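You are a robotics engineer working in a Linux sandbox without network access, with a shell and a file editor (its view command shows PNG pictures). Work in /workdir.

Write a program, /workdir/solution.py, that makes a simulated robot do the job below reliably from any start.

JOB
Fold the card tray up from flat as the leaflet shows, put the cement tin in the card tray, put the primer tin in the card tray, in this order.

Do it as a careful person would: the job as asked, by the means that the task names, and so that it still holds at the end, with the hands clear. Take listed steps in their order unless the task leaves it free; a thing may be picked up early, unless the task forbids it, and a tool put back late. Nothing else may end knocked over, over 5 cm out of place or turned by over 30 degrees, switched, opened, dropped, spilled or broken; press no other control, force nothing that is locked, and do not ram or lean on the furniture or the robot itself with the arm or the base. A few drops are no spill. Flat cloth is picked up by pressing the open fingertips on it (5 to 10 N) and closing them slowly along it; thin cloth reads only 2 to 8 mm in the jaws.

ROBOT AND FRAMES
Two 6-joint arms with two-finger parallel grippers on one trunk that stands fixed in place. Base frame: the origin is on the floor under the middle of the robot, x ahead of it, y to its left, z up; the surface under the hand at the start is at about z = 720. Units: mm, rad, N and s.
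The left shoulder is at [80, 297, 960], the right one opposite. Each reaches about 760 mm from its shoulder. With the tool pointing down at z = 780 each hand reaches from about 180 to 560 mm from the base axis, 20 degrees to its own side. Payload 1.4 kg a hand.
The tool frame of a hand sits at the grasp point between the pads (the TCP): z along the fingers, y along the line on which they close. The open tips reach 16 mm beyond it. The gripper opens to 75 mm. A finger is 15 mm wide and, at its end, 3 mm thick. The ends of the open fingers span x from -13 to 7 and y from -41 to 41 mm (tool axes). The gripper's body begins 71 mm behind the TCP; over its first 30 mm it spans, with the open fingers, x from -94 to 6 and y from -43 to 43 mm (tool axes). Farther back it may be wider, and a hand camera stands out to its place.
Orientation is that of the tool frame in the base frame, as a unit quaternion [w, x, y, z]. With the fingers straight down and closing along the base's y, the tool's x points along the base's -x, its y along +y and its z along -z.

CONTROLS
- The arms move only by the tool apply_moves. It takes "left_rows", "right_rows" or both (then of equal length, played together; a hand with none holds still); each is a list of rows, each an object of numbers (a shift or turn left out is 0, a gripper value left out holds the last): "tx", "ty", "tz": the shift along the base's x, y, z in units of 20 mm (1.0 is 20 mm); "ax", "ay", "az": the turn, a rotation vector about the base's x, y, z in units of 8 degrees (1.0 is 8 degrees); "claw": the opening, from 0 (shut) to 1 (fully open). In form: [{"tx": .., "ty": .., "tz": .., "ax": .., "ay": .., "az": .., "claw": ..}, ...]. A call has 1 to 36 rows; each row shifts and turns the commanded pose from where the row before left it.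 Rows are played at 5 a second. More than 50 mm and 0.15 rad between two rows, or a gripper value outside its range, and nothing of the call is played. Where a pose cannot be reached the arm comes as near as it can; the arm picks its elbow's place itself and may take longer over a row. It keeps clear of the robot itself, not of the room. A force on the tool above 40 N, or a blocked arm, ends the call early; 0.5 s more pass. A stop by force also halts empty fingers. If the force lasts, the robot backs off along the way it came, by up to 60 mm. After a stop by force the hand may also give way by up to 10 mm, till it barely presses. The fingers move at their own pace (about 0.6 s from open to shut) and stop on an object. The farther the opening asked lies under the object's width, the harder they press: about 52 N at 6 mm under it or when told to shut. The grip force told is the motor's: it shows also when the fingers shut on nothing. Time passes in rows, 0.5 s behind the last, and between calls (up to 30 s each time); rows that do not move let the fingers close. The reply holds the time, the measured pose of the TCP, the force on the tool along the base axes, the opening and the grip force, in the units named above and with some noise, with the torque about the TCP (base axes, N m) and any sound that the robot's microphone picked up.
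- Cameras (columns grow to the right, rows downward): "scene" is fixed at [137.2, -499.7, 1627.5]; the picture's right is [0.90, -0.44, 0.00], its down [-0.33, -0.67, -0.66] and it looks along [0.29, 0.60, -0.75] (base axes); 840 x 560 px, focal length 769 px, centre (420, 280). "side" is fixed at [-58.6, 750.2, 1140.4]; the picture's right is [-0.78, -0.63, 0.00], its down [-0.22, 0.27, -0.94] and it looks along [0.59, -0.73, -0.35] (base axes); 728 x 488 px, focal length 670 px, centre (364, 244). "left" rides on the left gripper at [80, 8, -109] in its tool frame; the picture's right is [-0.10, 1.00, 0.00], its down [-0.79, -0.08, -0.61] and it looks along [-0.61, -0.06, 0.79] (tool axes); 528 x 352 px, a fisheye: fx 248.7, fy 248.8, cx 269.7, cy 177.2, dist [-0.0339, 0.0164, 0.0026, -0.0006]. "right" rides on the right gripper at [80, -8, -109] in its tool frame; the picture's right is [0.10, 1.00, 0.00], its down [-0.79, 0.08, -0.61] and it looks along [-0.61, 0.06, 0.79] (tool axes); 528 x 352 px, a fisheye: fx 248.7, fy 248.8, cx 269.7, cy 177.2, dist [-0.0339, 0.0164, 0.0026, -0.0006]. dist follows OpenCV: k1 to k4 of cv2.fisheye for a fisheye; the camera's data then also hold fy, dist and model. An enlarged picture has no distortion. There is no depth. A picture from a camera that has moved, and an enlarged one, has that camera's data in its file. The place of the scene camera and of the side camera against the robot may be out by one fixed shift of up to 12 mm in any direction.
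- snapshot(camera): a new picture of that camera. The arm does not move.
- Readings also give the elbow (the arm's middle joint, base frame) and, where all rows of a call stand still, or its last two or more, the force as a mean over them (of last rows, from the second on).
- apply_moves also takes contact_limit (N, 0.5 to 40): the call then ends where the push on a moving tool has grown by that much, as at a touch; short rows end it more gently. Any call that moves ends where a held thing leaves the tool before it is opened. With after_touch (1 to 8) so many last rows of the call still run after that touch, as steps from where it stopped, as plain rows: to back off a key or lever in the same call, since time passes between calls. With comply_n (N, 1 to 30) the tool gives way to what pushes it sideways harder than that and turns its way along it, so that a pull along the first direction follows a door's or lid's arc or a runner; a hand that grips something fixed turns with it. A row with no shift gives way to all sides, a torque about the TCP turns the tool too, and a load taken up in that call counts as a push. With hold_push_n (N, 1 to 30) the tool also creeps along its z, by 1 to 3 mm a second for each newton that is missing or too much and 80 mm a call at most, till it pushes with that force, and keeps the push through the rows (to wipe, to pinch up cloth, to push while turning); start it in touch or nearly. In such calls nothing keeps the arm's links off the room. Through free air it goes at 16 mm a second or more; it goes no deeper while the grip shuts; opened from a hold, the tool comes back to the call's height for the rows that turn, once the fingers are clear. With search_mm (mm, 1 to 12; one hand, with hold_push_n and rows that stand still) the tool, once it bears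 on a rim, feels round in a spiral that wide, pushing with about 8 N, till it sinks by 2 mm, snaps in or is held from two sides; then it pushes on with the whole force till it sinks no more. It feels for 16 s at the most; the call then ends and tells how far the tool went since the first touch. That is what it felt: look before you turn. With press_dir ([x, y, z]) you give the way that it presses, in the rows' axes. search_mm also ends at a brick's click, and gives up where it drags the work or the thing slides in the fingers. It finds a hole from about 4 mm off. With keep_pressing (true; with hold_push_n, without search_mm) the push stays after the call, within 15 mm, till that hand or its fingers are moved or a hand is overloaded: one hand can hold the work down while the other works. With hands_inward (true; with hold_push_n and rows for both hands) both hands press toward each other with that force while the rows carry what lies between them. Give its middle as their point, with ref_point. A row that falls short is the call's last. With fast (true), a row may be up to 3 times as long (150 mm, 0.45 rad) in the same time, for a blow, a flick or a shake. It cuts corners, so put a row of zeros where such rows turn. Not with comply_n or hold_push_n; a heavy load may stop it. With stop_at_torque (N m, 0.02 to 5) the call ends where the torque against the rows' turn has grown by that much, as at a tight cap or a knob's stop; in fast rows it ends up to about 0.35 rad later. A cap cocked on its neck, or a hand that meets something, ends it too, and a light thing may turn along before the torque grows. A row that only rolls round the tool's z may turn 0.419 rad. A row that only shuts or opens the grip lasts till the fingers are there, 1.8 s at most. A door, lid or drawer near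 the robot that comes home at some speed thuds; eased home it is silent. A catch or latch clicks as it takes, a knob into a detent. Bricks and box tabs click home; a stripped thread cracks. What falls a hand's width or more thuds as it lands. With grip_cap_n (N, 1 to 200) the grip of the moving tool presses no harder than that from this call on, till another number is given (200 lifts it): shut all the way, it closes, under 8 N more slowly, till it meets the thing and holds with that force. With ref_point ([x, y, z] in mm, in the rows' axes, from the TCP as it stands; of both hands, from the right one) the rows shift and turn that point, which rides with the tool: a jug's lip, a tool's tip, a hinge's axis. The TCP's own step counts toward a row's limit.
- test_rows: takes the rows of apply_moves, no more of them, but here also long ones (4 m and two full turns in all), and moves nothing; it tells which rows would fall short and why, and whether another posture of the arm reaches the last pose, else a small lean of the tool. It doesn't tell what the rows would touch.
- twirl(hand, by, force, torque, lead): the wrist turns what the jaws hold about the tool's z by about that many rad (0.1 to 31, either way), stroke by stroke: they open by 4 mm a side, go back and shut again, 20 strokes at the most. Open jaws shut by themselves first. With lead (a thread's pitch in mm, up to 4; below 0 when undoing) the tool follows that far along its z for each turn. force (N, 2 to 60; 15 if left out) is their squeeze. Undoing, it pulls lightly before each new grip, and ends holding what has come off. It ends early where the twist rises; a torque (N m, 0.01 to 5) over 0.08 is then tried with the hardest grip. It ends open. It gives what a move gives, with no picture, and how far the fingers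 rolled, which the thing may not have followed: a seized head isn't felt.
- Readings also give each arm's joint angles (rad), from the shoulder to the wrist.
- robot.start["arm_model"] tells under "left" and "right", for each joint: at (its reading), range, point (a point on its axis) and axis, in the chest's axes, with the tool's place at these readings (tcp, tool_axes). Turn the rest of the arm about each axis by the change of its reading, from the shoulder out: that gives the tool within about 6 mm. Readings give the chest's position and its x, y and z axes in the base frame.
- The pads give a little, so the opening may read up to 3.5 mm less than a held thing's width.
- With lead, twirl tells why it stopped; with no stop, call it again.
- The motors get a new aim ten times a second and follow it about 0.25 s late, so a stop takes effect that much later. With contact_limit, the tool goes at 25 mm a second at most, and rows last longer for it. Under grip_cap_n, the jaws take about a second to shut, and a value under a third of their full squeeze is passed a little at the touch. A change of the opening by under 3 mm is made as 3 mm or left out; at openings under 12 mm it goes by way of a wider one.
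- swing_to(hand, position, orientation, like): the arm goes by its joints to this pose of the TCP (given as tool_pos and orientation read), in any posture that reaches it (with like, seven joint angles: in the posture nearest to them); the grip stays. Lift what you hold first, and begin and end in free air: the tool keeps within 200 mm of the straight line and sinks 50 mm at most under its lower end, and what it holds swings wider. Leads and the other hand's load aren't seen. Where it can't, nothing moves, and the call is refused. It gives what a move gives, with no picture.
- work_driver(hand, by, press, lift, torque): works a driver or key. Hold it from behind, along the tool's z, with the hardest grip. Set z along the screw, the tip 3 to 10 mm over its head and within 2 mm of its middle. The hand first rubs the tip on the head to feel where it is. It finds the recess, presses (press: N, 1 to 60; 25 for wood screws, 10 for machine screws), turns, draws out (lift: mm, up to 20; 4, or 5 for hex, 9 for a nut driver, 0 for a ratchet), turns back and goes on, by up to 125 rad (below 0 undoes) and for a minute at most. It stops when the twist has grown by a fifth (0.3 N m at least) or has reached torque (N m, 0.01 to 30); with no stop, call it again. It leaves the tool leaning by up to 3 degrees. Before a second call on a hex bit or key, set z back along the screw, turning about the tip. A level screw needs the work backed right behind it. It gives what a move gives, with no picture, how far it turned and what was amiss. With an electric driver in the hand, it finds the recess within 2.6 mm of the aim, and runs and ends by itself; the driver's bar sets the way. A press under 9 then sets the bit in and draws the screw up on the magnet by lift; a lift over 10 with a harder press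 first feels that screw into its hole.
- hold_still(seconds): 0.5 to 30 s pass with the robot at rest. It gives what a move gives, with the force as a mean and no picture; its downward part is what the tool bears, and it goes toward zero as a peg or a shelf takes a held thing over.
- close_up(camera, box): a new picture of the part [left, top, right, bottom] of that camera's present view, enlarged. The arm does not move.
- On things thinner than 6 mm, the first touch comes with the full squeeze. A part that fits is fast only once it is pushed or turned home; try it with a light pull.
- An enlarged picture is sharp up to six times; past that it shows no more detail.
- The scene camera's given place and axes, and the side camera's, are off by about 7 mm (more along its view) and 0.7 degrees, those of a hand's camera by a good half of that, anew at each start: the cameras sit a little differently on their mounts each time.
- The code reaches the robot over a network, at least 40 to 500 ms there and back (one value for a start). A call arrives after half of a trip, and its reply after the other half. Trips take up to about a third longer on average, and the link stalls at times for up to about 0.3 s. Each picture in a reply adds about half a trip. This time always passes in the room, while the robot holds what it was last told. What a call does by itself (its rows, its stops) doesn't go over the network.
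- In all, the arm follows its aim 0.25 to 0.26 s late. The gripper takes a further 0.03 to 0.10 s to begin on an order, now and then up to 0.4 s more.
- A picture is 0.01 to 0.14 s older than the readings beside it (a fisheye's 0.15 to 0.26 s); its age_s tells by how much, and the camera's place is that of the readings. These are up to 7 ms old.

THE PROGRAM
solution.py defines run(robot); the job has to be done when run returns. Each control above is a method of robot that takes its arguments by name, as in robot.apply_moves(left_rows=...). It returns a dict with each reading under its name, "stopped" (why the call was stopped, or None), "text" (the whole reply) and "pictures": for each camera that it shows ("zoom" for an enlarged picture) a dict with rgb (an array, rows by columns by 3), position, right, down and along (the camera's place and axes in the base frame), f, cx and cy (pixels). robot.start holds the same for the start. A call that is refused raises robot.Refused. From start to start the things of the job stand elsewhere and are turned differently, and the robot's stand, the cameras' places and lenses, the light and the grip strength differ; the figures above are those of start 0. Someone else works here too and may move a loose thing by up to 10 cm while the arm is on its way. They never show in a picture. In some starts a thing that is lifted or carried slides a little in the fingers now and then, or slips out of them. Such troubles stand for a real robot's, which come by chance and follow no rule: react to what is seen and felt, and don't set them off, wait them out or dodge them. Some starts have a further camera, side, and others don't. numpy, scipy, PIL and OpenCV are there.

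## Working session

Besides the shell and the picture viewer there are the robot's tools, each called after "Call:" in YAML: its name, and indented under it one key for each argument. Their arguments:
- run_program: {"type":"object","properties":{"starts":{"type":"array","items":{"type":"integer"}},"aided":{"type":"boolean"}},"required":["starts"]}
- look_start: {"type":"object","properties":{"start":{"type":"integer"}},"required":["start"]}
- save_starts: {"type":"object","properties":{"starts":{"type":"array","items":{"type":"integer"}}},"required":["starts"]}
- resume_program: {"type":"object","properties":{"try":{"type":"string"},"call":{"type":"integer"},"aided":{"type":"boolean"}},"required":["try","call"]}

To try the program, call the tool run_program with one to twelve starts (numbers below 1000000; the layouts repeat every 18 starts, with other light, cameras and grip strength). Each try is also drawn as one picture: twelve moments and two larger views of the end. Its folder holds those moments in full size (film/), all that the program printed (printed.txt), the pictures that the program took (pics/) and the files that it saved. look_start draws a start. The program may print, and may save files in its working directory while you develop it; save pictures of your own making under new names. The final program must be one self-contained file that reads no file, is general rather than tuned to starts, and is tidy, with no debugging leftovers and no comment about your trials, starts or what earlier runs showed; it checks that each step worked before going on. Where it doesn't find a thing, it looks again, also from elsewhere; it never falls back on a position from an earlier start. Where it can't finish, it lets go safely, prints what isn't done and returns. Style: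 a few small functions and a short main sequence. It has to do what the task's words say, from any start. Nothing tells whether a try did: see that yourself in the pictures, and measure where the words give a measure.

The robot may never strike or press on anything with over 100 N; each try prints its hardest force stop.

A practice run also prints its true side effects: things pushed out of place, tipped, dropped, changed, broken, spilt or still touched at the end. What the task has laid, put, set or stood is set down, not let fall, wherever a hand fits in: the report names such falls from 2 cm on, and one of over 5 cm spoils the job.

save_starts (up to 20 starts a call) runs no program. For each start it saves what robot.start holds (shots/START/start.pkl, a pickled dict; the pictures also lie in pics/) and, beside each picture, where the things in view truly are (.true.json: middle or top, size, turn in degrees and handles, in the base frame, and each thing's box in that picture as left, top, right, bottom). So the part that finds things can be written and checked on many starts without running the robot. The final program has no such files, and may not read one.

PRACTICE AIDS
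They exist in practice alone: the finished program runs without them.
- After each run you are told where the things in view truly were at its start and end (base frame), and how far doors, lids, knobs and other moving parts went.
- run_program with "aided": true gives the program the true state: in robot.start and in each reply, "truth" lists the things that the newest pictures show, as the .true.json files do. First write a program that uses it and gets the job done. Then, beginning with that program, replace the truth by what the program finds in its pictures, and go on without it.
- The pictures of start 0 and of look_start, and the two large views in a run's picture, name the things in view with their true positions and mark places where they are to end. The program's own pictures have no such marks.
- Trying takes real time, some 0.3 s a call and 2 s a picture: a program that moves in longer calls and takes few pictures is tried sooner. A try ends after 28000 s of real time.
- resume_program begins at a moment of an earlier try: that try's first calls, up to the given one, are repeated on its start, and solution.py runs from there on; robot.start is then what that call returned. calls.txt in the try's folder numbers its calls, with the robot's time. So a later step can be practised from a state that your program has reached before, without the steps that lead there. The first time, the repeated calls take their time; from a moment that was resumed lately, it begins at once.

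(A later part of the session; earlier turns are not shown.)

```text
truly, parts that move: card tray right front ear turns from 90 (shut) to 0 (open) degrees: 0 at the start, -2.7 to 154.8 on the way, 89.4 at the end; card tray front wall turns from 90 (shut) to 0 (open) degrees: -0 at the start, -0 to 138.6 on the way, 89.3 at the end; card tray right outer wall turns from 90 (shut) to 0 (open) degrees: 0 at the start, -1.2 to 90.7 on the way, 89.4 at the end; card tray right wall top turns from 90 (shut) to 0 (open) degrees: -0 at the start, -0 to 99.6 on the way, 90.9 at the end; card tray right inner wall turns from 90 (shut) to 0 (open) degrees: -0 at the start, -0 to 110.8 on the way, 88.2 at the end; card tray right back ear turns from 90 (shut) to 0 (open) degrees: 0 at the start, -0.4 to 151.4 on the way, 89.4 at the end; card tray back wall turns from 90 (shut) to 0 (open) degrees: -0 at the start, -0 to 127.1 on the way, 89.5 at the end; card tray left front ear turns from 90 (shut) to 0 (open) degrees: 0 at the start, -5.5 to 153.2 on the way, 89.4 at the end
The tray is folded, and both tins stand in it.

start 308: the program ran to its end; ended at 791 s after 438 calls; force stops 0; side effects: none; picture: runs/076_start308/film.png
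truly, at the start (base frame, mm): card tray middle [470.0, 183.0, 721.0], turned -90.0 degrees; cement tin middle [418.0, -167.0, 764.0], turned -148.0 degrees; card tray inside top [474.0, 183.0, 723.0], turned -90.0 degrees; primer tin middle [472.0, -251.0, 764.0], turned -148.0 degrees; blue t-shirt middle [513.0, -506.0, 765.0], its own corners (two of the hem, then the upper outer ends) [[613.0, -550.0, 722.0], [580.0, -531.0, 721.0], [610.0, -466.0, 750.0], [610.0, -481.0, 724.0]], the middle of its top edge [455.0, -484.0, 798.0], 12% lying open; card tray right front ear middle [396.0, 56.0, 721.0], turned to 0.0 degrees (shut 90.0, open 0.0); card tray front wall middle [395.0, 183.0, 721.0], turned to -0.0 degrees (shut 90.0, open 0.0); card tray right outer wall middle [471.0, 50.0, 721.0], turned to 0.0 degrees (shut 90.0, open 0.0); card tray right wall top middle [471.0, 23.0, 721.0], turned to -0.0 degrees (shut 90.0, open 0.0); card tray right inner wall middle [471.0, -4.0, 721.0], turned to -0.0 degrees (shut 90.0, open 0.0); card tray left front ear middle [396.0, 310.0, 721.0], turned to 0.0 degrees (shut 90.0, open 0.0); card tray right back ear middle [545.0, 56.0, 721.0], turned to 0.0 degrees (shut 90.0, open 0.0); card tray back wall middle [546.0, 183.0, 721.0], turned to -0.0 degrees (shut 90.0, open 0.0); card tray left outer wall middle [470.0, 315.0, 721.0], turned to 0.0 degrees (shut 90.0, open 0.0); tin board middle [445.0, -209.0, 724.0], turned -148.0 degrees; card tray left wall top middle [470.0, 343.0, 721.0], turned to -0.0 degrees (shut 90.0, open 0.0)
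truly, at the end (base frame, mm): card tray middle [380.0, 189.0, 721.0], turned -80.0 degrees; cement tin middle [377.0, 216.0, 758.0], turned -108.0 degrees; card tray inside top [384.0, 190.0, 723.0], turned -80.0 degrees; primer tin middle [391.0, 132.0, 758.0], turned -101.0 degrees; card tray left wall top middle [362.0, 293.0, 769.0], turned to 92.1 degrees (shut 90.0, open 0.0); card tray left outer wall middle [361.0, 296.0, 746.0], turned to 89.4 degrees (shut 90.0, open 0.0); tin board middle [445.0, -209.0, 724.0], turned -148.0 degrees; card tray left inner wall middle [362.0, 289.0, 746.0], turned to 87.1 degrees (shut 90.0, open 0.0); card tray left front ear middle [333.0, 287.0, 744.0], turned to 89.4 degrees (shut 90.0, open 0.0); card tray left back ear middle [391.0, 298.0, 744.0], turned to 89.4 degrees (shut 90.0, open 0.0); card tray right wall top middle [399.0, 86.0, 769.0], turned to 90.3 degrees (shut 90.0, open 0.0); card tray right front ear middle [370.0, 81.0, 744.0], turned to 89.4 degrees (shut 90.0, open 0.0); card tray right outer wall middle [399.0, 82.0, 746.0], turned to 89.4 degrees (shut 90.0, open 0.0); card tray right inner wall middle [398.0, 89.0, 746.0], turned to 88.8 degrees (shut 90.0, open 0.0); card tray right back ear middle [428.0, 91.0, 744.0], turned to 89.4 degrees (shut 90.0, open 0.0); card tray front wall middle [329.0, 180.0, 746.0], turned to 89.5 degrees (shut 90.0, open 0.0)
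truly, parts that move: card tray right front ear turns from 90 (shut) to 0 (open) degrees: 0 at the start, -6.2 to 151.7 on the way, 89.4 at the end; card tray front wall turns from 90 (shut) to 0 (open) degrees: -0 at the start, -0 to 140.7 on the way, 89.5 at the end; card tray right outer wall turns from 90 (shut) to 0 (open) degrees: 0 at the start, -1.9 to 90.6 on the way, 89.4 at the end; card tray right wall top turns from 90 (shut) to 0 (open) degrees: -0 at the start, -0 to 99.6 on the way, 90.3 at the end; card tray right inner wall turns from 90 (shut) to 0 (open) degrees: -0 at the start, -0 to 111.6 on the way, 88.8 at the end; card tray left front ear turns from 90 (shut) to 0 (open) degrees: 0 at the start, -11.7 to 146.2 on the way, 89.4 at the end; card tray right back ear turns from 90 (shut) to 0 (open) degrees: 0 at the start, -0.1 to 152.4 on the way, 89.4 at the end; card tray back wall turns from 90 (shut) to 0 (open) degrees: -0 at the start, -0 to 127 on the way, 89.4 at the end
fold_second_wall: the left hand cannot reach [345. 381. 735.]
The tray is folded, and both tins stand in it.

start 309: the program ran to its end; ended at 759 s after 404 calls; force stops 0; side effects: none; picture: runs/076_start309/film.png
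truly, at the start (base frame, mm): card tray middle [515.0, 175.0, 721.0], turned -96.0 degrees; cement tin middle [521.0, -180.0, 764.0], turned 138.0 degrees; card tray inside top [519.0, 175.0, 723.0], turned -96.0 degrees; primer tin middle [453.0, -254.0, 764.0], turned 138.0 degrees; blue t-shirt middle [563.0, -506.0, 765.0], its own corners (two of the hem, then the upper outer ends) [[663.0, -550.0, 722.0], [630.0, -531.0, 721.0], [660.0, -466.0, 750.0], [660.0, -481.0, 724.0]], the middle of its top edge [505.0, -484.0, 798.0], 12% lying open; card tray front wall middle [440.0, 183.0, 721.0], turned to -0.0 degrees (shut 90.0, open 0.0); card tray right front ear middle [428.0, 56.0, 721.0], turned to 0.0 degrees (shut 90.0, open 0.0); card tray left front ear middle [454.0, 309.0, 721.0], turned to 0.0 degrees (shut 90.0, open 0.0); card tray right outer wall middle [501.0, 43.0, 721.0], turned to 0.0 degrees (shut 90.0, open 0.0); card tray right wall top middle [499.0, 16.0, 721.0], turned to -0.0 degrees (shut 90.0, open 0.0); tin board middle [487.0, -217.0, 724.0], turned 138.0 degrees; card tray right inner wall middle [496.0, -10.0, 721.0], turned to -0.0 degrees (shut 90.0, open 0.0); card tray left outer wall middle [528.0, 307.0, 721.0], turned to 0.0 degrees (shut 90.0, open 0.0); card tray left wall top middle [531.0, 334.0, 721.0], turned to -0.0 degrees (shut 90.0, open 0.0); card tray back wall middle [590.0, 167.0, 721.0], turned to -0.0 degrees (shut 90.0, open 0.0); card tray left inner wall middle [534.0, 360.0, 721.0], turned to -0.0 degrees (shut 90.0, open 0.0)
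truly, at the end (base frame, mm): card tray middle [427.0, 195.0, 721.0], turned -79.0 degrees; cement tin middle [425.0, 225.0, 758.0], turned 179.0 degrees; card tray inside top [431.0, 196.0, 723.0], turned -79.0 degrees; primer tin middle [437.0, 137.0, 758.0], turned -178.0 degrees; card tray left wall top middle [406.0, 298.0, 769.0], turned to 92.0 degrees (shut 90.0, open 0.0); card tray left outer wall middle [405.0, 301.0, 746.0], turned to 89.4 degrees (shut 90.0, open 0.0); card tray left front ear middle [377.0, 292.0, 744.0], turned to 89.4 degrees (shut 90.0, open 0.0); card tray left inner wall middle [407.0, 294.0, 746.0], turned to 87.2 degrees (shut 90.0, open 0.0); card tray left back ear middle [435.0, 304.0, 744.0], turned to 89.4 degrees (shut 90.0, open 0.0); tin board middle [487.0, -217.0, 724.0], turned 138.0 degrees; card tray right wall top middle [448.0, 92.0, 769.0], turned to 91.1 degrees (shut 90.0, open 0.0); card tray right front ear middle [419.0, 86.0, 744.0], turned to 89.4 degrees (shut 90.0, open 0.0); card tray right outer wall middle [448.0, 89.0, 746.0], turned to 89.4 degrees (shut 90.0, open 0.0); card tray right inner wall middle [447.0, 96.0, 746.0], turned to 88.1 degrees (shut 90.0, open 0.0); card tray right back ear middle [477.0, 98.0, 744.0], turned to 89.4 degrees (shut 90.0, open 0.0); card tray front wall middle [376.0, 185.0, 746.0], turned to 89.4 degrees (shut 90.0, open 0.0)
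truly, parts that move: card tray front wall turns from 90 (shut) to 0 (open) degrees: -0 at the start, -0 to 139.5 on the way, 89.4 at the end; card tray right front ear turns from 90 (shut) to 0 (open) degrees: 0 at the start, -4 to 153.5 on the way, 89.4 at the end; card tray left front ear turns from 90 (shut) to 0 (open) degrees: 0 at the start, -6.7 to 154.4 on the way, 89.4 at the end; card tray right outer wall turns from 90 (shut) to 0 (open) degrees: 0 at the start, -2 to 90.7 on the way, 89.4 at the end; card tray right wall top turns from 90 (shut) to 0 (open) degrees: -0 at the start, -0 to 99.2 on the way, 91.1 at the end; card tray right inner wall turns from 90 (shut) to 0 (open) degrees: -0 at the start, -0 to 111.7 on the way, 88.1 at the end; card tray left outer wall turns from 90 (shut) to 0 (open) degrees: 0 at the start, -0.1 to 90.6 on the way, 89.4 at the end; card tray left wall top turns from 90 (shut) to 0 (open) degrees: -0 at the start, -0 to 99.7 on the way, 92 at the end
The tray is folded, and both tins stand in it.

start 310: the program ran to its end; ended at 729 s after 393 calls; force stops 0; side effects: none; picture: runs/076_start310/film.png
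truly, at the start (base frame, mm): card tray middle [406.0, 227.0, 721.0], turned -74.0 degrees; cement tin middle [454.0, -227.0, 764.0], turned -49.0 degrees; card tray inside top [410.0, 228.0, 723.0], turned -74.0 degrees; primer tin middle [530.0, -161.0, 764.0], turned -49.0 degrees; blue t-shirt middle [463.0, -506.0, 765.0], its own corners (two of the hem, then the upper outer ends) [[563.0, -550.0, 722.0], [530.0, -531.0, 721.0], [560.0, -466.0, 750.0], [560.0, -481.0, 724.0]], the middle of its top edge [405.0, -484.0, 798.0], 12% lying open; card tray front wall middle [334.0, 206.0, 721.0], turned to -0.0 degrees (shut 90.0, open 0.0); card tray right front ear middle [371.0, 84.0, 721.0], turned to 0.0 degrees (shut 90.0, open 0.0); card tray right outer wall middle [444.0, 100.0, 721.0], turned to 0.0 degrees (shut 90.0, open 0.0); card tray left front ear middle [299.0, 328.0, 721.0], turned to 0.0 degrees (shut 90.0, open 0.0); card tray right wall top middle [451.0, 74.0, 721.0], turned to -0.0 degrees (shut 90.0, open 0.0); card tray right inner wall middle [459.0, 48.0, 721.0], turned to -0.0 degrees (shut 90.0, open 0.0); card tray back wall middle [479.0, 248.0, 721.0], turned to -0.0 degrees (shut 90.0, open 0.0); card tray left outer wall middle [369.0, 354.0, 721.0], turned to 0.0 degrees (shut 90.0, open 0.0); card tray right back ear middle [513.0, 126.0, 721.0], turned to 0.0 degrees (shut 90.0, open 0.0); tin board middle [492.0, -194.0, 724.0], turned -49.0 degrees; card tray left wall top middle [361.0, 380.0, 721.0], turned to -0.0 degrees (shut 90.0, open 0.0)
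truly, at the end (base frame, mm): card tray middle [354.0, 188.0, 721.0], turned -79.0 degrees; cement tin middle [351.0, 220.0, 758.0], turned 2.0 degrees; card tray inside top [358.0, 189.0, 723.0], turned -79.0 degrees; primer tin middle [367.0, 134.0, 758.0], turned -10.0 degrees; card tray left wall top middle [333.0, 292.0, 769.0], turned to 92.9 degrees (shut 90.0, open 0.0); card tray left outer wall middle [332.0, 295.0, 746.0], turned to 89.4 degrees (shut 90.0, open 0.0); card tray left inner wall middle [334.0, 288.0, 746.0], turned to 86.2 degrees (shut 90.0, open 0.0); tin board middle [492.0, -194.0, 724.0], turned -49.0 degrees; card tray right wall top middle [374.0, 85.0, 769.0], turned to 90.2 degrees (shut 90.0, open 0.0); card tray right front ear middle [345.0, 79.0, 744.0], turned to 89.4 degrees (shut 90.0, open 0.0); card tray right outer wall middle [375.0, 82.0, 746.0], turned to 89.4 degrees (shut 90.0, open 0.0); card tray right inner wall middle [374.0, 89.0, 746.0], turned to 88.9 degrees (shut 90.0, open 0.0); card tray right back ear middle [403.0, 91.0, 744.0], turned to 89.4 degrees (shut 90.0, open 0.0); card tray back wall middle [404.0, 198.0, 746.0], turned to 89.4 degrees (shut 90.0, open 0.0); card tray front wall middle [303.0, 178.0, 746.0], turned to 89.3 degrees (shut 90.0, open 0.0); low wooden stool middle [613.0, 750.0, 790.0], turned -93.0 degrees
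truly, parts that move: card tray front wall turns from 90 (shut) to 0 (open) degrees: -0 at the start, -0 to 139.7 on the way, 89.3 at the end; card tray right front ear turns from 90 (shut) to 0 (open) degrees: 0 at the start, -4.4 to 155.2 on the way, 89.4 at the end; card tray right outer wall turns from 90 (shut) to 0 (open) degrees: 0 at the start, -1.3 to 90.7 on the way, 89.4 at the end; card tray left front ear turns from 90 (shut) to 0 (open) degrees: 0 at the start, -7.8 to 154.4 on the way, 89.4 at the end; card tray right wall top turns from 90 (shut) to 0 (open) degrees: -0 at the start, -0 to 99.7 on the way, 90.2 at the end; card tray right inner wall turns from 90 (shut) to 0 (open) degrees: -0 at the start, -0 to 110.7 on the way, 88.9 at the end; card tray back wall turns from 90 (shut) to 0 (open) degrees: -0 at the start, -0 to 127.2 on the way, 89.4 at the end; card tray left outer wall turns from 90 (shut) to 0 (open) degrees: 0 at the start, -0.2 to 90.6 on the way, 89.4 at the end
The tray is folded, and both tins stand in it.

start 311: the program ran to its end; ended at 795 s after 392 calls; force stops 0; side effects: none; picture: runs/076_start311/film.png
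truly, at the start (base frame, mm): card tray middle [393.0, 189.0, 721.0], turned -105.0 degrees; cement tin middle [367.0, -176.0, 764.0], turned -51.0 degrees; card tray inside top [397.0, 188.0, 723.0], turned -105.0 degrees; primer tin middle [444.0, -112.0, 764.0], turned -51.0 degrees; card tray left outer wall middle [427.0, 317.0, 721.0], turned to 0.0 degrees (shut 90.0, open 0.0); card tray left front ear middle [354.0, 331.0, 721.0], turned to 0.0 degrees (shut 90.0, open 0.0); card tray left wall top middle [434.0, 344.0, 721.0], turned to -0.0 degrees (shut 90.0, open 0.0); card tray front wall middle [320.0, 209.0, 721.0], turned to -0.0 degrees (shut 90.0, open 0.0); card tray left back ear middle [498.0, 293.0, 721.0], turned to 0.0 degrees (shut 90.0, open 0.0); card tray back wall middle [466.0, 170.0, 721.0], turned to -0.0 degrees (shut 90.0, open 0.0); card tray left inner wall middle [441.0, 369.0, 721.0], turned to -0.0 degrees (shut 90.0, open 0.0); leaflet middle [631.0, 225.0, 853.0], turned -92.0 degrees; blue t-shirt middle [463.0, -406.0, 765.0], its own corners (two of the hem, then the upper outer ends) [[563.0, -450.0, 722.0], [530.0, -431.0, 721.0], [560.0, -366.0, 750.0], [560.0, -381.0, 724.0]], the middle of its top edge [405.0, -384.0, 798.0], 12% lying open; card tray right outer wall middle [359.0, 61.0, 721.0], turned to 0.0 degrees (shut 90.0, open 0.0); card tray right front ear middle [289.0, 86.0, 721.0], turned to 0.0 degrees (shut 90.0, open 0.0); card tray right back ear middle [432.0, 47.0, 721.0], turned to 0.0 degrees (shut 90.0, open 0.0)
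truly, at the end (base frame, mm): card tray middle [355.0, 187.0, 721.0], turned -80.0 degrees; cement tin middle [350.0, 212.0, 758.0], turned -12.0 degrees; card tray inside top [359.0, 187.0, 723.0], turned -80.0 degrees; primer tin middle [364.0, 132.0, 758.0], turned -22.0 degrees; tin board middle [406.0, -144.0, 724.0], turned -51.0 degrees; card tray left wall top middle [336.0, 290.0, 769.0], turned to 92.4 degrees (shut 90.0, open 0.0); card tray left outer wall middle [336.0, 293.0, 746.0], turned to 89.4 degrees (shut 90.0, open 0.0); card tray left back ear middle [365.0, 295.0, 744.0], turned to 89.4 degrees (shut 90.0, open 0.0); card tray left inner wall middle [337.0, 286.0, 746.0], turned to 86.8 degrees (shut 90.0, open 0.0); card tray left front ear middle [307.0, 285.0, 744.0], turned to 89.4 degrees (shut 90.0, open 0.0); card tray right wall top middle [374.0, 83.0, 769.0], turned to 90.8 degrees (shut 90.0, open 0.0); card tray right front ear middle [345.0, 78.0, 744.0], turned to 89.4 degrees (shut 90.0, open 0.0); card tray right outer wall middle [375.0, 80.0, 746.0], turned to 89.4 degrees (shut 90.0, open 0.0); card tray right inner wall middle [373.0, 87.0, 746.0], turned to 88.4 degrees (shut 90.0, open 0.0); card tray right back ear middle [403.0, 89.0, 744.0], turned to 89.4 degrees (shut 90.0, open 0.0); card tray back wall middle [406.0, 196.0, 746.0], turned to 89.4 degrees (shut 90.0, open 0.0)
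truly, parts that move: card tray left outer wall turns from 90 (shut) to 0 (open) degrees: 0 at the start, -0.1 to 90.6 on the way, 89.4 at the end; card tray left front ear turns from 90 (shut) to 0 (open) degrees: 0 at the start, -6.2 to 155.3 on the way, 89.4 at the end; card tray left wall top turns from 90 (shut) to 0 (open) degrees: -0 at the start, -0 to 99.7 on the way, 92.4 at the end; card tray front wall turns from 90 (shut) to 0 (open) degrees: -0 at the start, -0 to 139.2 on the way, 89.4 at the end; card tray left back ear turns from 90 (shut) to 0 (open) degrees: 0 at the start, -0.1 to 153.8 on the way, 89.4 at the end; card tray back wall turns from 90 (shut) to 0 (open) degrees: -0 at the start, -0 to 124.4 on the way, 89.4 at the end; card tray left inner wall turns from 90 (shut) to 0 (open) degrees: -0 at the start, -0 to 110.4 on the way, 86.8 at the end; card tray right outer wall turns from 90 (shut) to 0 (open) degrees: 0 at the start, -1.4 to 90.7 on the way, 89.4 at the end
The tray is folded, and both tins stand in it.
```

```bash
cd /workdir; ls runs/076_start300/film runs/076_start300/pics | head -20; python3 - <<'E'
import glob, cv2, numpy as np
ims=[]
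for d in sorted(glob.glob('runs/076_start*')):
    im=cv2.imread(d+'/film.png')[600:1000,:640]
    im=cv2.resize(im,(480,300),interpolation=cv2.INTER_AREA)
    f=sorted(glob.glob(d+'/film/*'))[-1]
    im=cv2.resize(cv2.imread(f),(480,320),interpolation=cv2.INTER_AREA)
    cv2.putText(im,d[-3:],(5,25),0,0.8,(0,0,255),2); ims.append(im)
cv2.imwrite('/tmp/ends.png',np.vstack([np.hstack(ims[i:i+3]) for i in range(0,12,3)]))
E
```

```text
runs/076_start300/film:
00_0s.png
01_19s.png
02_55s.png
03_82s.png
04_107s.png
05_156s.png
06_203s.png
07_291s.png
08_363s.png
09_448s.png
10_621s.png
11_659s.png

runs/076_start300/pics:
000_left.json
000_left.png
000_right.json
000_right.png
000_scene.json
```

View /tmp/ends.png

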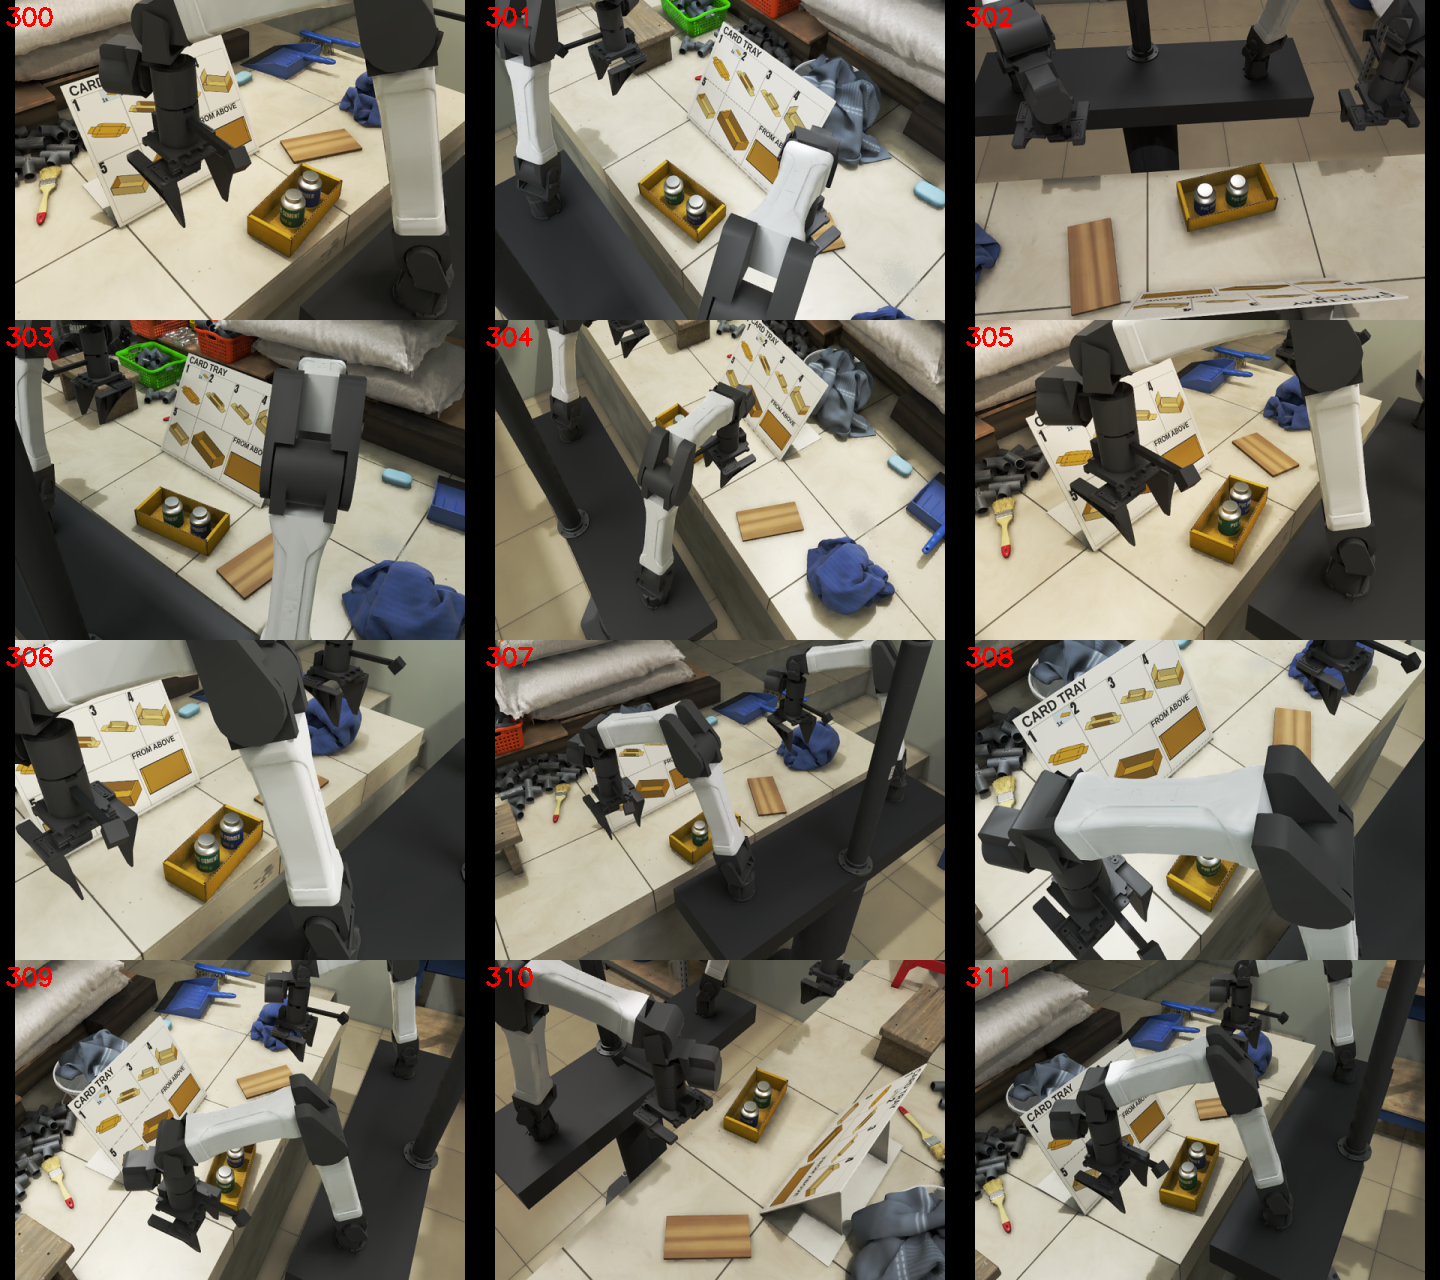

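Call:
run_program:
  starts: [312,313,314,315,316,317,318,319,320,321,322,323]

```text
start 312: the program ran to its end; ended at 706 s after 369 calls; force stops 0; side effects: none; picture: runs/077_start312/film.png
truly, at the start (base frame, mm): card tray middle [444.0, 86.0, 721.0], turned -84.0 degrees; cement tin middle [438.0, -319.0, 764.0], turned 29.0 degrees; card tray inside top [448.0, 87.0, 723.0], turned -84.0 degrees; primer tin middle [389.0, -232.0, 764.0], turned 29.0 degrees; blue t-shirt middle [463.0, -556.0, 765.0], its own corners (two of the hem, then the upper outer ends) [[563.0, -600.0, 722.0], [530.0, -581.0, 721.0], [560.0, -516.0, 750.0], [560.0, -531.0, 724.0]], the middle of its top edge [405.0, -534.0, 798.0], 12% lying open; card tray front wall middle [369.0, 78.0, 721.0], turned to -0.0 degrees (shut 90.0, open 0.0); card tray left front ear middle [357.0, 205.0, 721.0], turned to 0.0 degrees (shut 90.0, open 0.0); card tray left outer wall middle [430.0, 218.0, 721.0], turned to 0.0 degrees (shut 90.0, open 0.0); card tray right front ear middle [384.0, -48.0, 721.0], turned to 0.0 degrees (shut 90.0, open 0.0); card tray left wall top middle [427.0, 245.0, 721.0], turned to -0.0 degrees (shut 90.0, open 0.0); card tray left inner wall middle [424.0, 272.0, 721.0], turned to -0.0 degrees (shut 90.0, open 0.0); card tray back wall middle [519.0, 94.0, 721.0], turned to -0.0 degrees (shut 90.0, open 0.0); card tray right outer wall middle [458.0, -45.0, 721.0], turned to 0.0 degrees (shut 90.0, open 0.0); card tray left back ear middle [504.0, 221.0, 721.0], turned to 0.0 degrees (shut 90.0, open 0.0); card tray right wall top middle [461.0, -73.0, 721.0], turned to -0.0 degrees (shut 90.0, open 0.0); tin board middle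 [413.0, -275.0, 724.0], turned 29.0 degrees
truly, at the end (base frame, mm): card tray middle [350.0, 195.0, 721.0], turned -80.0 degrees; cement tin middle [347.0, 222.0, 758.0], turned 91.0 degrees; card tray inside top [354.0, 196.0, 723.0], turned -80.0 degrees; primer tin middle [361.0, 143.0, 758.0], turned 74.0 degrees; card tray left wall top middle [332.0, 299.0, 769.0], turned to 92.4 degrees (shut 90.0, open 0.0); card tray left outer wall middle [331.0, 302.0, 746.0], turned to 89.4 degrees (shut 90.0, open 0.0); card tray left inner wall middle [332.0, 295.0, 746.0], turned to 86.8 degrees (shut 90.0, open 0.0); tin board middle [413.0, -275.0, 724.0], turned 29.0 degrees; card tray right wall top middle [369.0, 92.0, 769.0], turned to 91.3 degrees (shut 90.0, open 0.0); card tray right outer wall middle [370.0, 88.0, 746.0], turned to 89.4 degrees (shut 90.0, open 0.0); card tray right inner wall middle [368.0, 95.0, 746.0], turned to 87.9 degrees (shut 90.0, open 0.0); card tray right back ear middle [398.0, 97.0, 744.0], turned to 89.4 degrees (shut 90.0, open 0.0); card tray back wall middle [401.0, 204.0, 746.0], turned to 89.4 degrees (shut 90.0, open 0.0); card tray front wall middle [299.0, 186.0, 746.0], turned to 89.3 degrees (shut 90.0, open 0.0); low wooden stool middle [613.0, 700.0, 790.0], turned -93.0 degrees; leaflet middle [650.0, 90.0, 853.0], turned -90.0 degrees
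truly, parts that move: card tray front wall turns from 90 (shut) to 0 (open) degrees: -0 at the start, -0 to 139.4 on the way, 89.3 at the end; card tray left front ear turns from 90 (shut) to 0 (open) degrees: 0 at the start, -6.4 to 154.2 on the way, 89.4 at the end; card tray left outer wall turns from 90 (shut) to 0 (open) degrees: 0 at the start, 0 to 90.6 on the way, 89.4 at the end; card tray right front ear turns from 90 (shut) to 0 (open) degrees: 0 at the start, -4 to 153.6 on the way, 89.4 at the end; card tray left wall top turns from 90 (shut) to 0 (open) degrees: -0 at the start, -0 to 99.7 on the way, 92.4 at the end; card tray left inner wall turns from 90 (shut) to 0 (open) degrees: -0 at the start, -0 to 99.1 on the way, 86.8 at the end; card tray back wall turns from 90 (shut) to 0 (open) degrees: -0 at the start, -0 to 124.5 on the way, 89.4 at the end; card tray right outer wall turns from 90 (shut) to 0 (open) degrees: 0 at the start, -1.2 to 90.7 on the way, 89.4 at the end
The tray is folded, and both tins stand in it.

start 313: the program ran to its end; ended at 718 s after 388 calls; force stops 0; side effects: none; picture: runs/077_start313/film.png
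truly, at the start (base frame, mm): card tray middle [464.0, 178.0, 721.0], turned -77.0 degrees; cement tin middle [504.0, -233.0, 764.0], turned 73.0 degrees; card tray inside top [468.0, 179.0, 723.0], turned -77.0 degrees; primer tin middle [408.0, -203.0, 764.0], turned 73.0 degrees; card tray front wall middle [391.0, 161.0, 721.0], turned to -0.0 degrees (shut 90.0, open 0.0); card tray right front ear middle [422.0, 38.0, 721.0], turned to 0.0 degrees (shut 90.0, open 0.0); card tray left front ear middle [363.0, 285.0, 721.0], turned to 0.0 degrees (shut 90.0, open 0.0); card tray right outer wall middle [495.0, 49.0, 721.0], turned to 0.0 degrees (shut 90.0, open 0.0); card tray left outer wall middle [434.0, 307.0, 721.0], turned to 0.0 degrees (shut 90.0, open 0.0); card tray back wall middle [538.0, 196.0, 721.0], turned to -0.0 degrees (shut 90.0, open 0.0); card tray right wall top middle [501.0, 23.0, 721.0], turned to -0.0 degrees (shut 90.0, open 0.0); card tray left wall top middle [428.0, 334.0, 721.0], turned to -0.0 degrees (shut 90.0, open 0.0); card tray right inner wall middle [508.0, -3.0, 721.0], turned to -0.0 degrees (shut 90.0, open 0.0); card tray right back ear middle [566.0, 72.0, 721.0], turned to 0.0 degrees (shut 90.0, open 0.0); card tray left inner wall middle [421.0, 360.0, 721.0], turned to -0.0 degrees (shut 90.0, open 0.0); tin board middle [456.0, -218.0, 724.0], turned 73.0 degrees
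truly, at the end (base frame, mm): card tray middle [368.0, 190.0, 721.0], turned -80.0 degrees; cement tin middle [363.0, 213.0, 758.0], turned 125.0 degrees; card tray inside top [372.0, 190.0, 723.0], turned -80.0 degrees; primer tin middle [377.0, 134.0, 758.0], turned 112.0 degrees; card tray left wall top middle [350.0, 293.0, 769.0], turned to 92.8 degrees (shut 90.0, open 0.0); card tray left outer wall middle [350.0, 297.0, 746.0], turned to 89.4 degrees (shut 90.0, open 0.0); card tray left back ear middle [379.0, 298.0, 744.0], turned to 89.4 degrees (shut 90.0, open 0.0); card tray left inner wall middle [351.0, 290.0, 746.0], turned to 86.4 degrees (shut 90.0, open 0.0); card tray left front ear middle [321.0, 288.0, 744.0], turned to 89.4 degrees (shut 90.0, open 0.0); tin board middle [456.0, -218.0, 724.0], turned 73.0 degrees; card tray right wall top middle [385.0, 86.0, 769.0], turned to 91.3 degrees (shut 90.0, open 0.0); card tray right front ear middle [356.0, 81.0, 744.0], turned to 89.4 degrees (shut 90.0, open 0.0); card tray right outer wall middle [386.0, 83.0, 746.0], turned to 89.4 degrees (shut 90.0, open 0.0); card tray right inner wall middle [385.0, 90.0, 746.0], turned to 87.9 degrees (shut 90.0, open 0.0); card tray right back ear middle [414.0, 91.0, 744.0], turned to 89.4 degrees (shut 90.0, open 0.0); card tray back wall middle [419.0, 198.0, 746.0], turned to 89.6 degrees (shut 90.0, open 0.0)
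truly, parts that move: card tray front wall turns from 90 (shut) to 0 (open) degrees: -0 at the start, -0 to 139 on the way, 89.3 at the end; card tray right front ear turns from 90 (shut) to 0 (open) degrees: 0 at the start, -3.8 to 154.1 on the way, 89.4 at the end; card tray left front ear turns from 90 (shut) to 0 (open) degrees: 0 at the start, -6.1 to 153.1 on the way, 89.4 at the end; card tray right outer wall turns from 90 (shut) to 0 (open) degrees: 0 at the start, -1.1 to 90.7 on the way, 89.4 at the end; card tray left outer wall turns from 90 (shut) to 0 (open) degrees: 0 at the start, -0.1 to 90.6 on the way, 89.4 at the end; card tray back wall turns from 90 (shut) to 0 (open) degrees: -0 at the start, -0 to 124.7 on the way, 89.6 at the end; card tray right wall top turns from 90 (shut) to 0 (open) degrees: -0 at the start, -0 to 99.3 on the way, 91.3 at the end; card tray left wall top turns from 90 (shut) to 0 (open) degrees: -0 at the start, -0 to 100.1 on the way, 92.8 at the end
The tray is folded, and both tins stand in it.

start 314: the program ran to its end; ended at 683 s after 359 calls; force stops 0; side effects: none; picture: runs/077_start314/film.png
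truly, at the start (base frame, mm): card tray middle [448.0, 215.0, 721.0], turned 112.0 degrees; cement tin middle [503.0, -155.0, 764.0], turned -70.0 degrees; card tray inside top [444.0, 213.0, 723.0], turned 112.0 degrees; primer tin middle [597.0, -121.0, 764.0], turned -70.0 degrees; card tray back wall middle [377.0, 187.0, 721.0], turned to -0.0 degrees (shut 90.0, open 0.0); card tray right back ear middle [332.0, 305.0, 721.0], turned to 0.0 degrees (shut 90.0, open 0.0); card tray right outer wall middle [399.0, 338.0, 721.0], turned to 0.0 degrees (shut 90.0, open 0.0); card tray right wall top middle [389.0, 363.0, 721.0], turned to -0.0 degrees (shut 90.0, open 0.0); card tray right inner wall middle [379.0, 388.0, 721.0], turned to -0.0 degrees (shut 90.0, open 0.0); card tray left back ear middle [426.0, 69.0, 721.0], turned to 0.0 degrees (shut 90.0, open 0.0); card tray right front ear middle [470.0, 360.0, 721.0], turned to 0.0 degrees (shut 90.0, open 0.0); card tray front wall middle [518.0, 243.0, 721.0], turned to -0.0 degrees (shut 90.0, open 0.0); card tray left outer wall middle [496.0, 92.0, 721.0], turned to 0.0 degrees (shut 90.0, open 0.0); blue t-shirt middle [513.0, -456.0, 765.0], its own corners (two of the hem, then the upper outer ends) [[613.0, -500.0, 722.0], [580.0, -481.0, 721.0], [610.0, -416.0, 750.0], [610.0, -431.0, 724.0]], the middle of its top edge [455.0, -434.0, 798.0], 12% lying open; card tray left wall top middle [507.0, 66.0, 721.0], turned to -0.0 degrees (shut 90.0, open 0.0); card tray left front ear middle [563.0, 124.0, 721.0], turned to 0.0 degrees (shut 90.0, open 0.0)
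truly, at the end (base frame, mm): card tray middle [372.0, 192.0, 721.0], turned 99.0 degrees; cement tin middle [370.0, 222.0, 758.0], turned -29.0 degrees; card tray inside top [368.0, 191.0, 723.0], turned 99.0 degrees; primer tin middle [382.0, 137.0, 758.0], turned -35.0 degrees; card tray right wall top middle [355.0, 296.0, 769.0], turned to 92.3 degrees (shut 90.0, open 0.0); card tray right outer wall middle [354.0, 299.0, 746.0], turned to 89.4 degrees (shut 90.0, open 0.0); card tray right inner wall middle [355.0, 292.0, 746.0], turned to 86.8 degrees (shut 90.0, open 0.0); card tray right back ear middle [325.0, 291.0, 744.0], turned to 89.4 degrees (shut 90.0, open 0.0); card tray right front ear middle [384.0, 300.0, 744.0], turned to 89.4 degrees (shut 90.0, open 0.0); card tray left wall top middle [389.0, 88.0, 769.0], turned to 90.8 degrees (shut 90.0, open 0.0); card tray left back ear middle [359.0, 83.0, 744.0], turned to 89.4 degrees (shut 90.0, open 0.0); card tray left outer wall middle [389.0, 85.0, 746.0], turned to 89.4 degrees (shut 90.0, open 0.0); tin board middle [550.0, -138.0, 724.0], turned -70.0 degrees; card tray left inner wall middle [388.0, 92.0, 746.0], turned to 88.3 degrees (shut 90.0, open 0.0); card tray left front ear middle [418.0, 93.0, 744.0], turned to 89.4 degrees (shut 90.0, open 0.0); card tray back wall middle [321.0, 183.0, 746.0], turned to 89.4 degrees (shut 90.0, open 0.0)
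truly, parts that move: card tray back wall turns from 90 (shut) to 0 (open) degrees: -0 at the start, -0 to 139.1 on the way, 89.4 at the end; card tray right back ear turns from 90 (shut) to 0 (open) degrees: 0 at the start, -5.9 to 153.9 on the way, 89.4 at the end; card tray right outer wall turns from 90 (shut) to 0 (open) degrees: 0 at the start, 0 to 90.6 on the way, 89.4 at the end; card tray right wall top turns from 90 (shut) to 0 (open) degrees: -0 at the start, -0 to 99.7 on the way, 92.3 at the end; card tray right inner wall turns from 90 (shut) to 0 (open) degrees: -0 at the start, -0 to 111.6 on the way, 86.8 at the end; card tray left back ear turns from 90 (shut) to 0 (open) degrees: 0 at the start, -3.8 to 153.9 on the way, 89.4 at the end; card tray right front ear turns from 90 (shut) to 0 (open) degrees: 0 at the start, 0 to 153.1 on the way, 89.4 at the end; card tray front wall turns from 90 (shut) to 0 (open) degrees: -0 at the start, -0 to 126 on the way, 89.5 at the end
The tray is folded, and both tins stand in it.

start 315: the program ran to its end; ended at 738 s after 391 calls; force stops 0; side effects: none; picture: runs/077_start315/film.png
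truly, at the start (base frame, mm): card tray middle [387.0, 292.0, 721.0], turned 64.0 degrees; cement tin middle [475.0, -95.0, 764.0], turned 95.0 degrees; card tray inside top [384.0, 293.0, 723.0], turned 64.0 degrees; primer tin middle [375.0, -104.0, 764.0], turned 95.0 degrees; blue t-shirt middle [463.0, -406.0, 765.0], its own corners (two of the hem, then the upper outer ends) [[563.0, -450.0, 722.0], [530.0, -431.0, 721.0], [560.0, -366.0, 750.0], [560.0, -381.0, 724.0]], the middle of its top edge [405.0, -384.0, 798.0], 12% lying open; card tray left back ear middle [266.0, 209.0, 721.0], turned to 0.0 degrees (shut 90.0, open 0.0); card tray left outer wall middle [330.0, 172.0, 721.0], turned to 0.0 degrees (shut 90.0, open 0.0); card tray back wall middle [319.0, 324.0, 721.0], turned to -0.0 degrees (shut 90.0, open 0.0); card tray left wall top middle [318.0, 148.0, 721.0], turned to -0.0 degrees (shut 90.0, open 0.0); card tray left inner wall middle [307.0, 124.0, 721.0], turned to -0.0 degrees (shut 90.0, open 0.0); card tray left front ear middle [400.0, 145.0, 721.0], turned to 0.0 degrees (shut 90.0, open 0.0); card tray front wall middle [456.0, 259.0, 721.0], turned to -0.0 degrees (shut 90.0, open 0.0); card tray right back ear middle [375.0, 438.0, 721.0], turned to 0.0 degrees (shut 90.0, open 0.0); card tray right outer wall middle [445.0, 411.0, 721.0], turned to 0.0 degrees (shut 90.0, open 0.0); card tray right front ear middle [509.0, 374.0, 721.0], turned to 0.0 degrees (shut 90.0, open 0.0); card tray right wall top middle [456.0, 436.0, 721.0], turned to -0.0 degrees (shut 90.0, open 0.0)
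truly, at the end (base frame, mm): card tray middle [361.0, 202.0, 721.0], turned 102.0 degrees; cement tin middle [357.0, 228.0, 758.0], turned 121.0 degrees; card tray inside top [357.0, 201.0, 723.0], turned 102.0 degrees; primer tin middle [374.0, 146.0, 758.0], turned 119.0 degrees; card tray right wall top middle [340.0, 305.0, 769.0], turned to 92.0 degrees (shut 90.0, open 0.0); tin board middle [425.0, -99.0, 724.0], turned 95.0 degrees; card tray right outer wall middle [339.0, 308.0, 746.0], turned to 89.4 degrees (shut 90.0, open 0.0); card tray right front ear middle [369.0, 311.0, 744.0], turned to 89.4 degrees (shut 90.0, open 0.0); card tray right inner wall middle [341.0, 301.0, 746.0], turned to 87.1 degrees (shut 90.0, open 0.0); card tray right back ear middle [311.0, 299.0, 744.0], turned to 89.4 degrees (shut 90.0, open 0.0); card tray left wall top middle [382.0, 99.0, 769.0], turned to 90.3 degrees (shut 90.0, open 0.0); card tray left back ear middle [353.0, 93.0, 744.0], turned to 89.4 degrees (shut 90.0, open 0.0); card tray left outer wall middle [383.0, 96.0, 746.0], turned to 89.4 degrees (shut 90.0, open 0.0); card tray left inner wall middle [382.0, 103.0, 746.0], turned to 88.8 degrees (shut 90.0, open 0.0); card tray left front ear middle [411.0, 105.0, 744.0], turned to 89.4 degrees (shut 90.0, open 0.0); card tray front wall middle [412.0, 213.0, 746.0], turned to 89.3 degrees (shut 90.0, open 0.0)
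truly, parts that move: card tray left back ear turns from 90 (shut) to 0 (open) degrees: 0 at the start, -3.8 to 143.2 on the way, 89.4 at the end; card tray left outer wall turns from 90 (shut) to 0 (open) degrees: 0 at the start, -1.2 to 90.6 on the way, 89.4 at the end; card tray back wall turns from 90 (shut) to 0 (open) degrees: -0 at the start, -0 to 139.3 on the way, 89.3 at the end; card tray left wall top turns from 90 (shut) to 0 (open) degrees: -0 at the start, -0 to 99.8 on the way, 90.3 at the end; card tray left inner wall turns from 90 (shut) to 0 (open) degrees: -0 at the start, -0 to 111 on the way, 88.8 at the end; card tray left front ear turns from 90 (shut) to 0 (open) degrees: 0 at the start, -0.5 to 153.2 on the way, 89.4 at the end; card tray front wall turns from 90 (shut) to 0 (open) degrees: -0 at the start, -0 to 126 on the way, 89.3 at the end; card tray right back ear turns from 90 (shut) to 0 (open) degrees: 0 at the start, -6.4 to 153.6 on the way, 89.4 at the end
The tray is folded, and both tins stand in it.

start 316: the program ran to its end; ended at 748 s after 418 calls; force stops 0; side effects: none; picture: runs/077_start316/film.png
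truly, at the start (base frame, mm): card tray middle [383.0, 128.0, 721.0], turned -105.0 degrees; cement tin middle [565.0, -157.0, 764.0], turned 85.0 degrees; card tray inside top [387.0, 127.0, 723.0], turned -105.0 degrees; primer tin middle [466.0, -148.0, 764.0], turned 85.0 degrees; card tray front wall middle [309.0, 147.0, 721.0], turned to -0.0 degrees (shut 90.0, open 0.0); card tray back wall middle [456.0, 109.0, 721.0], turned to -0.0 degrees (shut 90.0, open 0.0); card tray left outer wall middle [416.0, 257.0, 721.0], turned to 0.0 degrees (shut 90.0, open 0.0); card tray left front ear middle [343.0, 270.0, 721.0], turned to 0.0 degrees (shut 90.0, open 0.0); card tray left wall top middle [423.0, 283.0, 721.0], turned to -0.0 degrees (shut 90.0, open 0.0); card tray left back ear middle [486.0, 233.0, 721.0], turned to 0.0 degrees (shut 90.0, open 0.0); card tray right outer wall middle [349.0, 0.0, 721.0], turned to 0.0 degrees (shut 90.0, open 0.0); card tray right front ear middle [279.0, 24.0, 721.0], turned to 0.0 degrees (shut 90.0, open 0.0); card tray left inner wall middle [430.0, 309.0, 721.0], turned to -0.0 degrees (shut 90.0, open 0.0); card tray right back ear middle [423.0, -13.0, 721.0], turned to 0.0 degrees (shut 90.0, open 0.0); card tray right wall top middle [343.0, -26.0, 721.0], turned to -0.0 degrees (shut 90.0, open 0.0); card tray right inner wall middle [336.0, -52.0, 721.0], turned to -0.0 degrees (shut 90.0, open 0.0)
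truly, at the end (base frame, mm): card tray middle [348.0, 184.0, 721.0], turned -80.0 degrees; cement tin middle [344.0, 211.0, 758.0], turned 129.0 degrees; card tray inside top [352.0, 184.0, 723.0], turned -80.0 degrees; primer tin middle [359.0, 131.0, 758.0], turned 119.0 degrees; card tray left wall top middle [330.0, 287.0, 769.0], turned to 91.9 degrees (shut 90.0, open 0.0); card tray left outer wall middle [329.0, 291.0, 746.0], turned to 89.4 degrees (shut 90.0, open 0.0); card tray left back ear middle [359.0, 292.0, 744.0], turned to 89.4 degrees (shut 90.0, open 0.0); card tray left inner wall middle [331.0, 284.0, 746.0], turned to 87.2 degrees (shut 90.0, open 0.0); card tray right wall top middle [366.0, 80.0, 769.0], turned to 91.2 degrees (shut 90.0, open 0.0); tin board middle [516.0, -152.0, 724.0], turned 85.0 degrees; card tray right outer wall middle [367.0, 77.0, 746.0], turned to 89.4 degrees (shut 90.0, open 0.0); card tray right inner wall middle [366.0, 84.0, 746.0], turned to 88.0 degrees (shut 90.0, open 0.0); card tray right back ear middle [396.0, 85.0, 744.0], turned to 89.4 degrees (shut 90.0, open 0.0); card tray back wall middle [399.0, 193.0, 746.0], turned to 89.4 degrees (shut 90.0, open 0.0); card tray front wall middle [297.0, 175.0, 746.0], turned to 89.4 degrees (shut 90.0, open 0.0); low wooden stool middle [613.0, 750.0, 790.0], turned -93.0 degrees
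truly, parts that move: card tray front wall turns from 90 (shut) to 0 (open) degrees: -0 at the start, -0 to 138.8 on the way, 89.4 at the end; card tray back wall turns from 90 (shut) to 0 (open) degrees: -0 at the start, -0 to 125.4 on the way, 89.4 at the end; card tray left outer wall turns from 90 (shut) to 0 (open) degrees: 0 at the start, -0.1 to 90.6 on the way, 89.4 at the end; card tray left front ear turns from 90 (shut) to 0 (open) degrees: 0 at the start, -6.2 to 154.1 on the way, 89.4 at the end; card tray left wall top turns from 90 (shut) to 0 (open) degrees: -0 at the start, -0 to 99.6 on the way, 91.9 at the end; card tray left back ear turns from 90 (shut) to 0 (open) degrees: 0 at the start, 0 to 154.8 on the way, 89.4 at the end; card tray right outer wall turns from 90 (shut) to 0 (open) degrees: 0 at the start, -1.2 to 90.7 on the way, 89.4 at the end; card tray right front ear turns from 90 (shut) to 0 (open) degrees: 0 at the start, -3.5 to 154 on the way, 89.4 at the end
The tray is folded, and both tins stand in it.

start 317: the program ran to its end; ended at 791 s after 384 calls; force stops 0; side effects: none; picture: runs/077_start317/film.png
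truly, at the start (base frame, mm): card tray middle [466.0, 311.0, 721.0], turned -99.0 degrees; cement tin middle [520.0, -46.0, 764.0], turned -71.0 degrees; card tray inside top [470.0, 310.0, 723.0], turned -99.0 degrees; primer tin middle [614.0, -14.0, 764.0], turned -71.0 degrees; blue t-shirt middle [513.0, -356.0, 765.0], its own corners (two of the hem, then the upper outer ends) [[613.0, -400.0, 722.0], [580.0, -381.0, 721.0], [610.0, -316.0, 750.0], [610.0, -331.0, 724.0]], the middle of its top edge [455.0, -334.0, 798.0], 12% lying open; card tray left front ear middle [412.0, 448.0, 721.0], turned to 0.0 degrees (shut 90.0, open 0.0); card tray front wall middle [391.0, 322.0, 721.0], turned to -0.0 degrees (shut 90.0, open 0.0); card tray left wall top middle [490.0, 469.0, 721.0], turned to -0.0 degrees (shut 90.0, open 0.0); card tray left inner wall middle [494.0, 495.0, 721.0], turned to -0.0 degrees (shut 90.0, open 0.0); card tray left outer wall middle [486.0, 442.0, 721.0], turned to 0.0 degrees (shut 90.0, open 0.0); card tray right front ear middle [373.0, 197.0, 721.0], turned to 0.0 degrees (shut 90.0, open 0.0)
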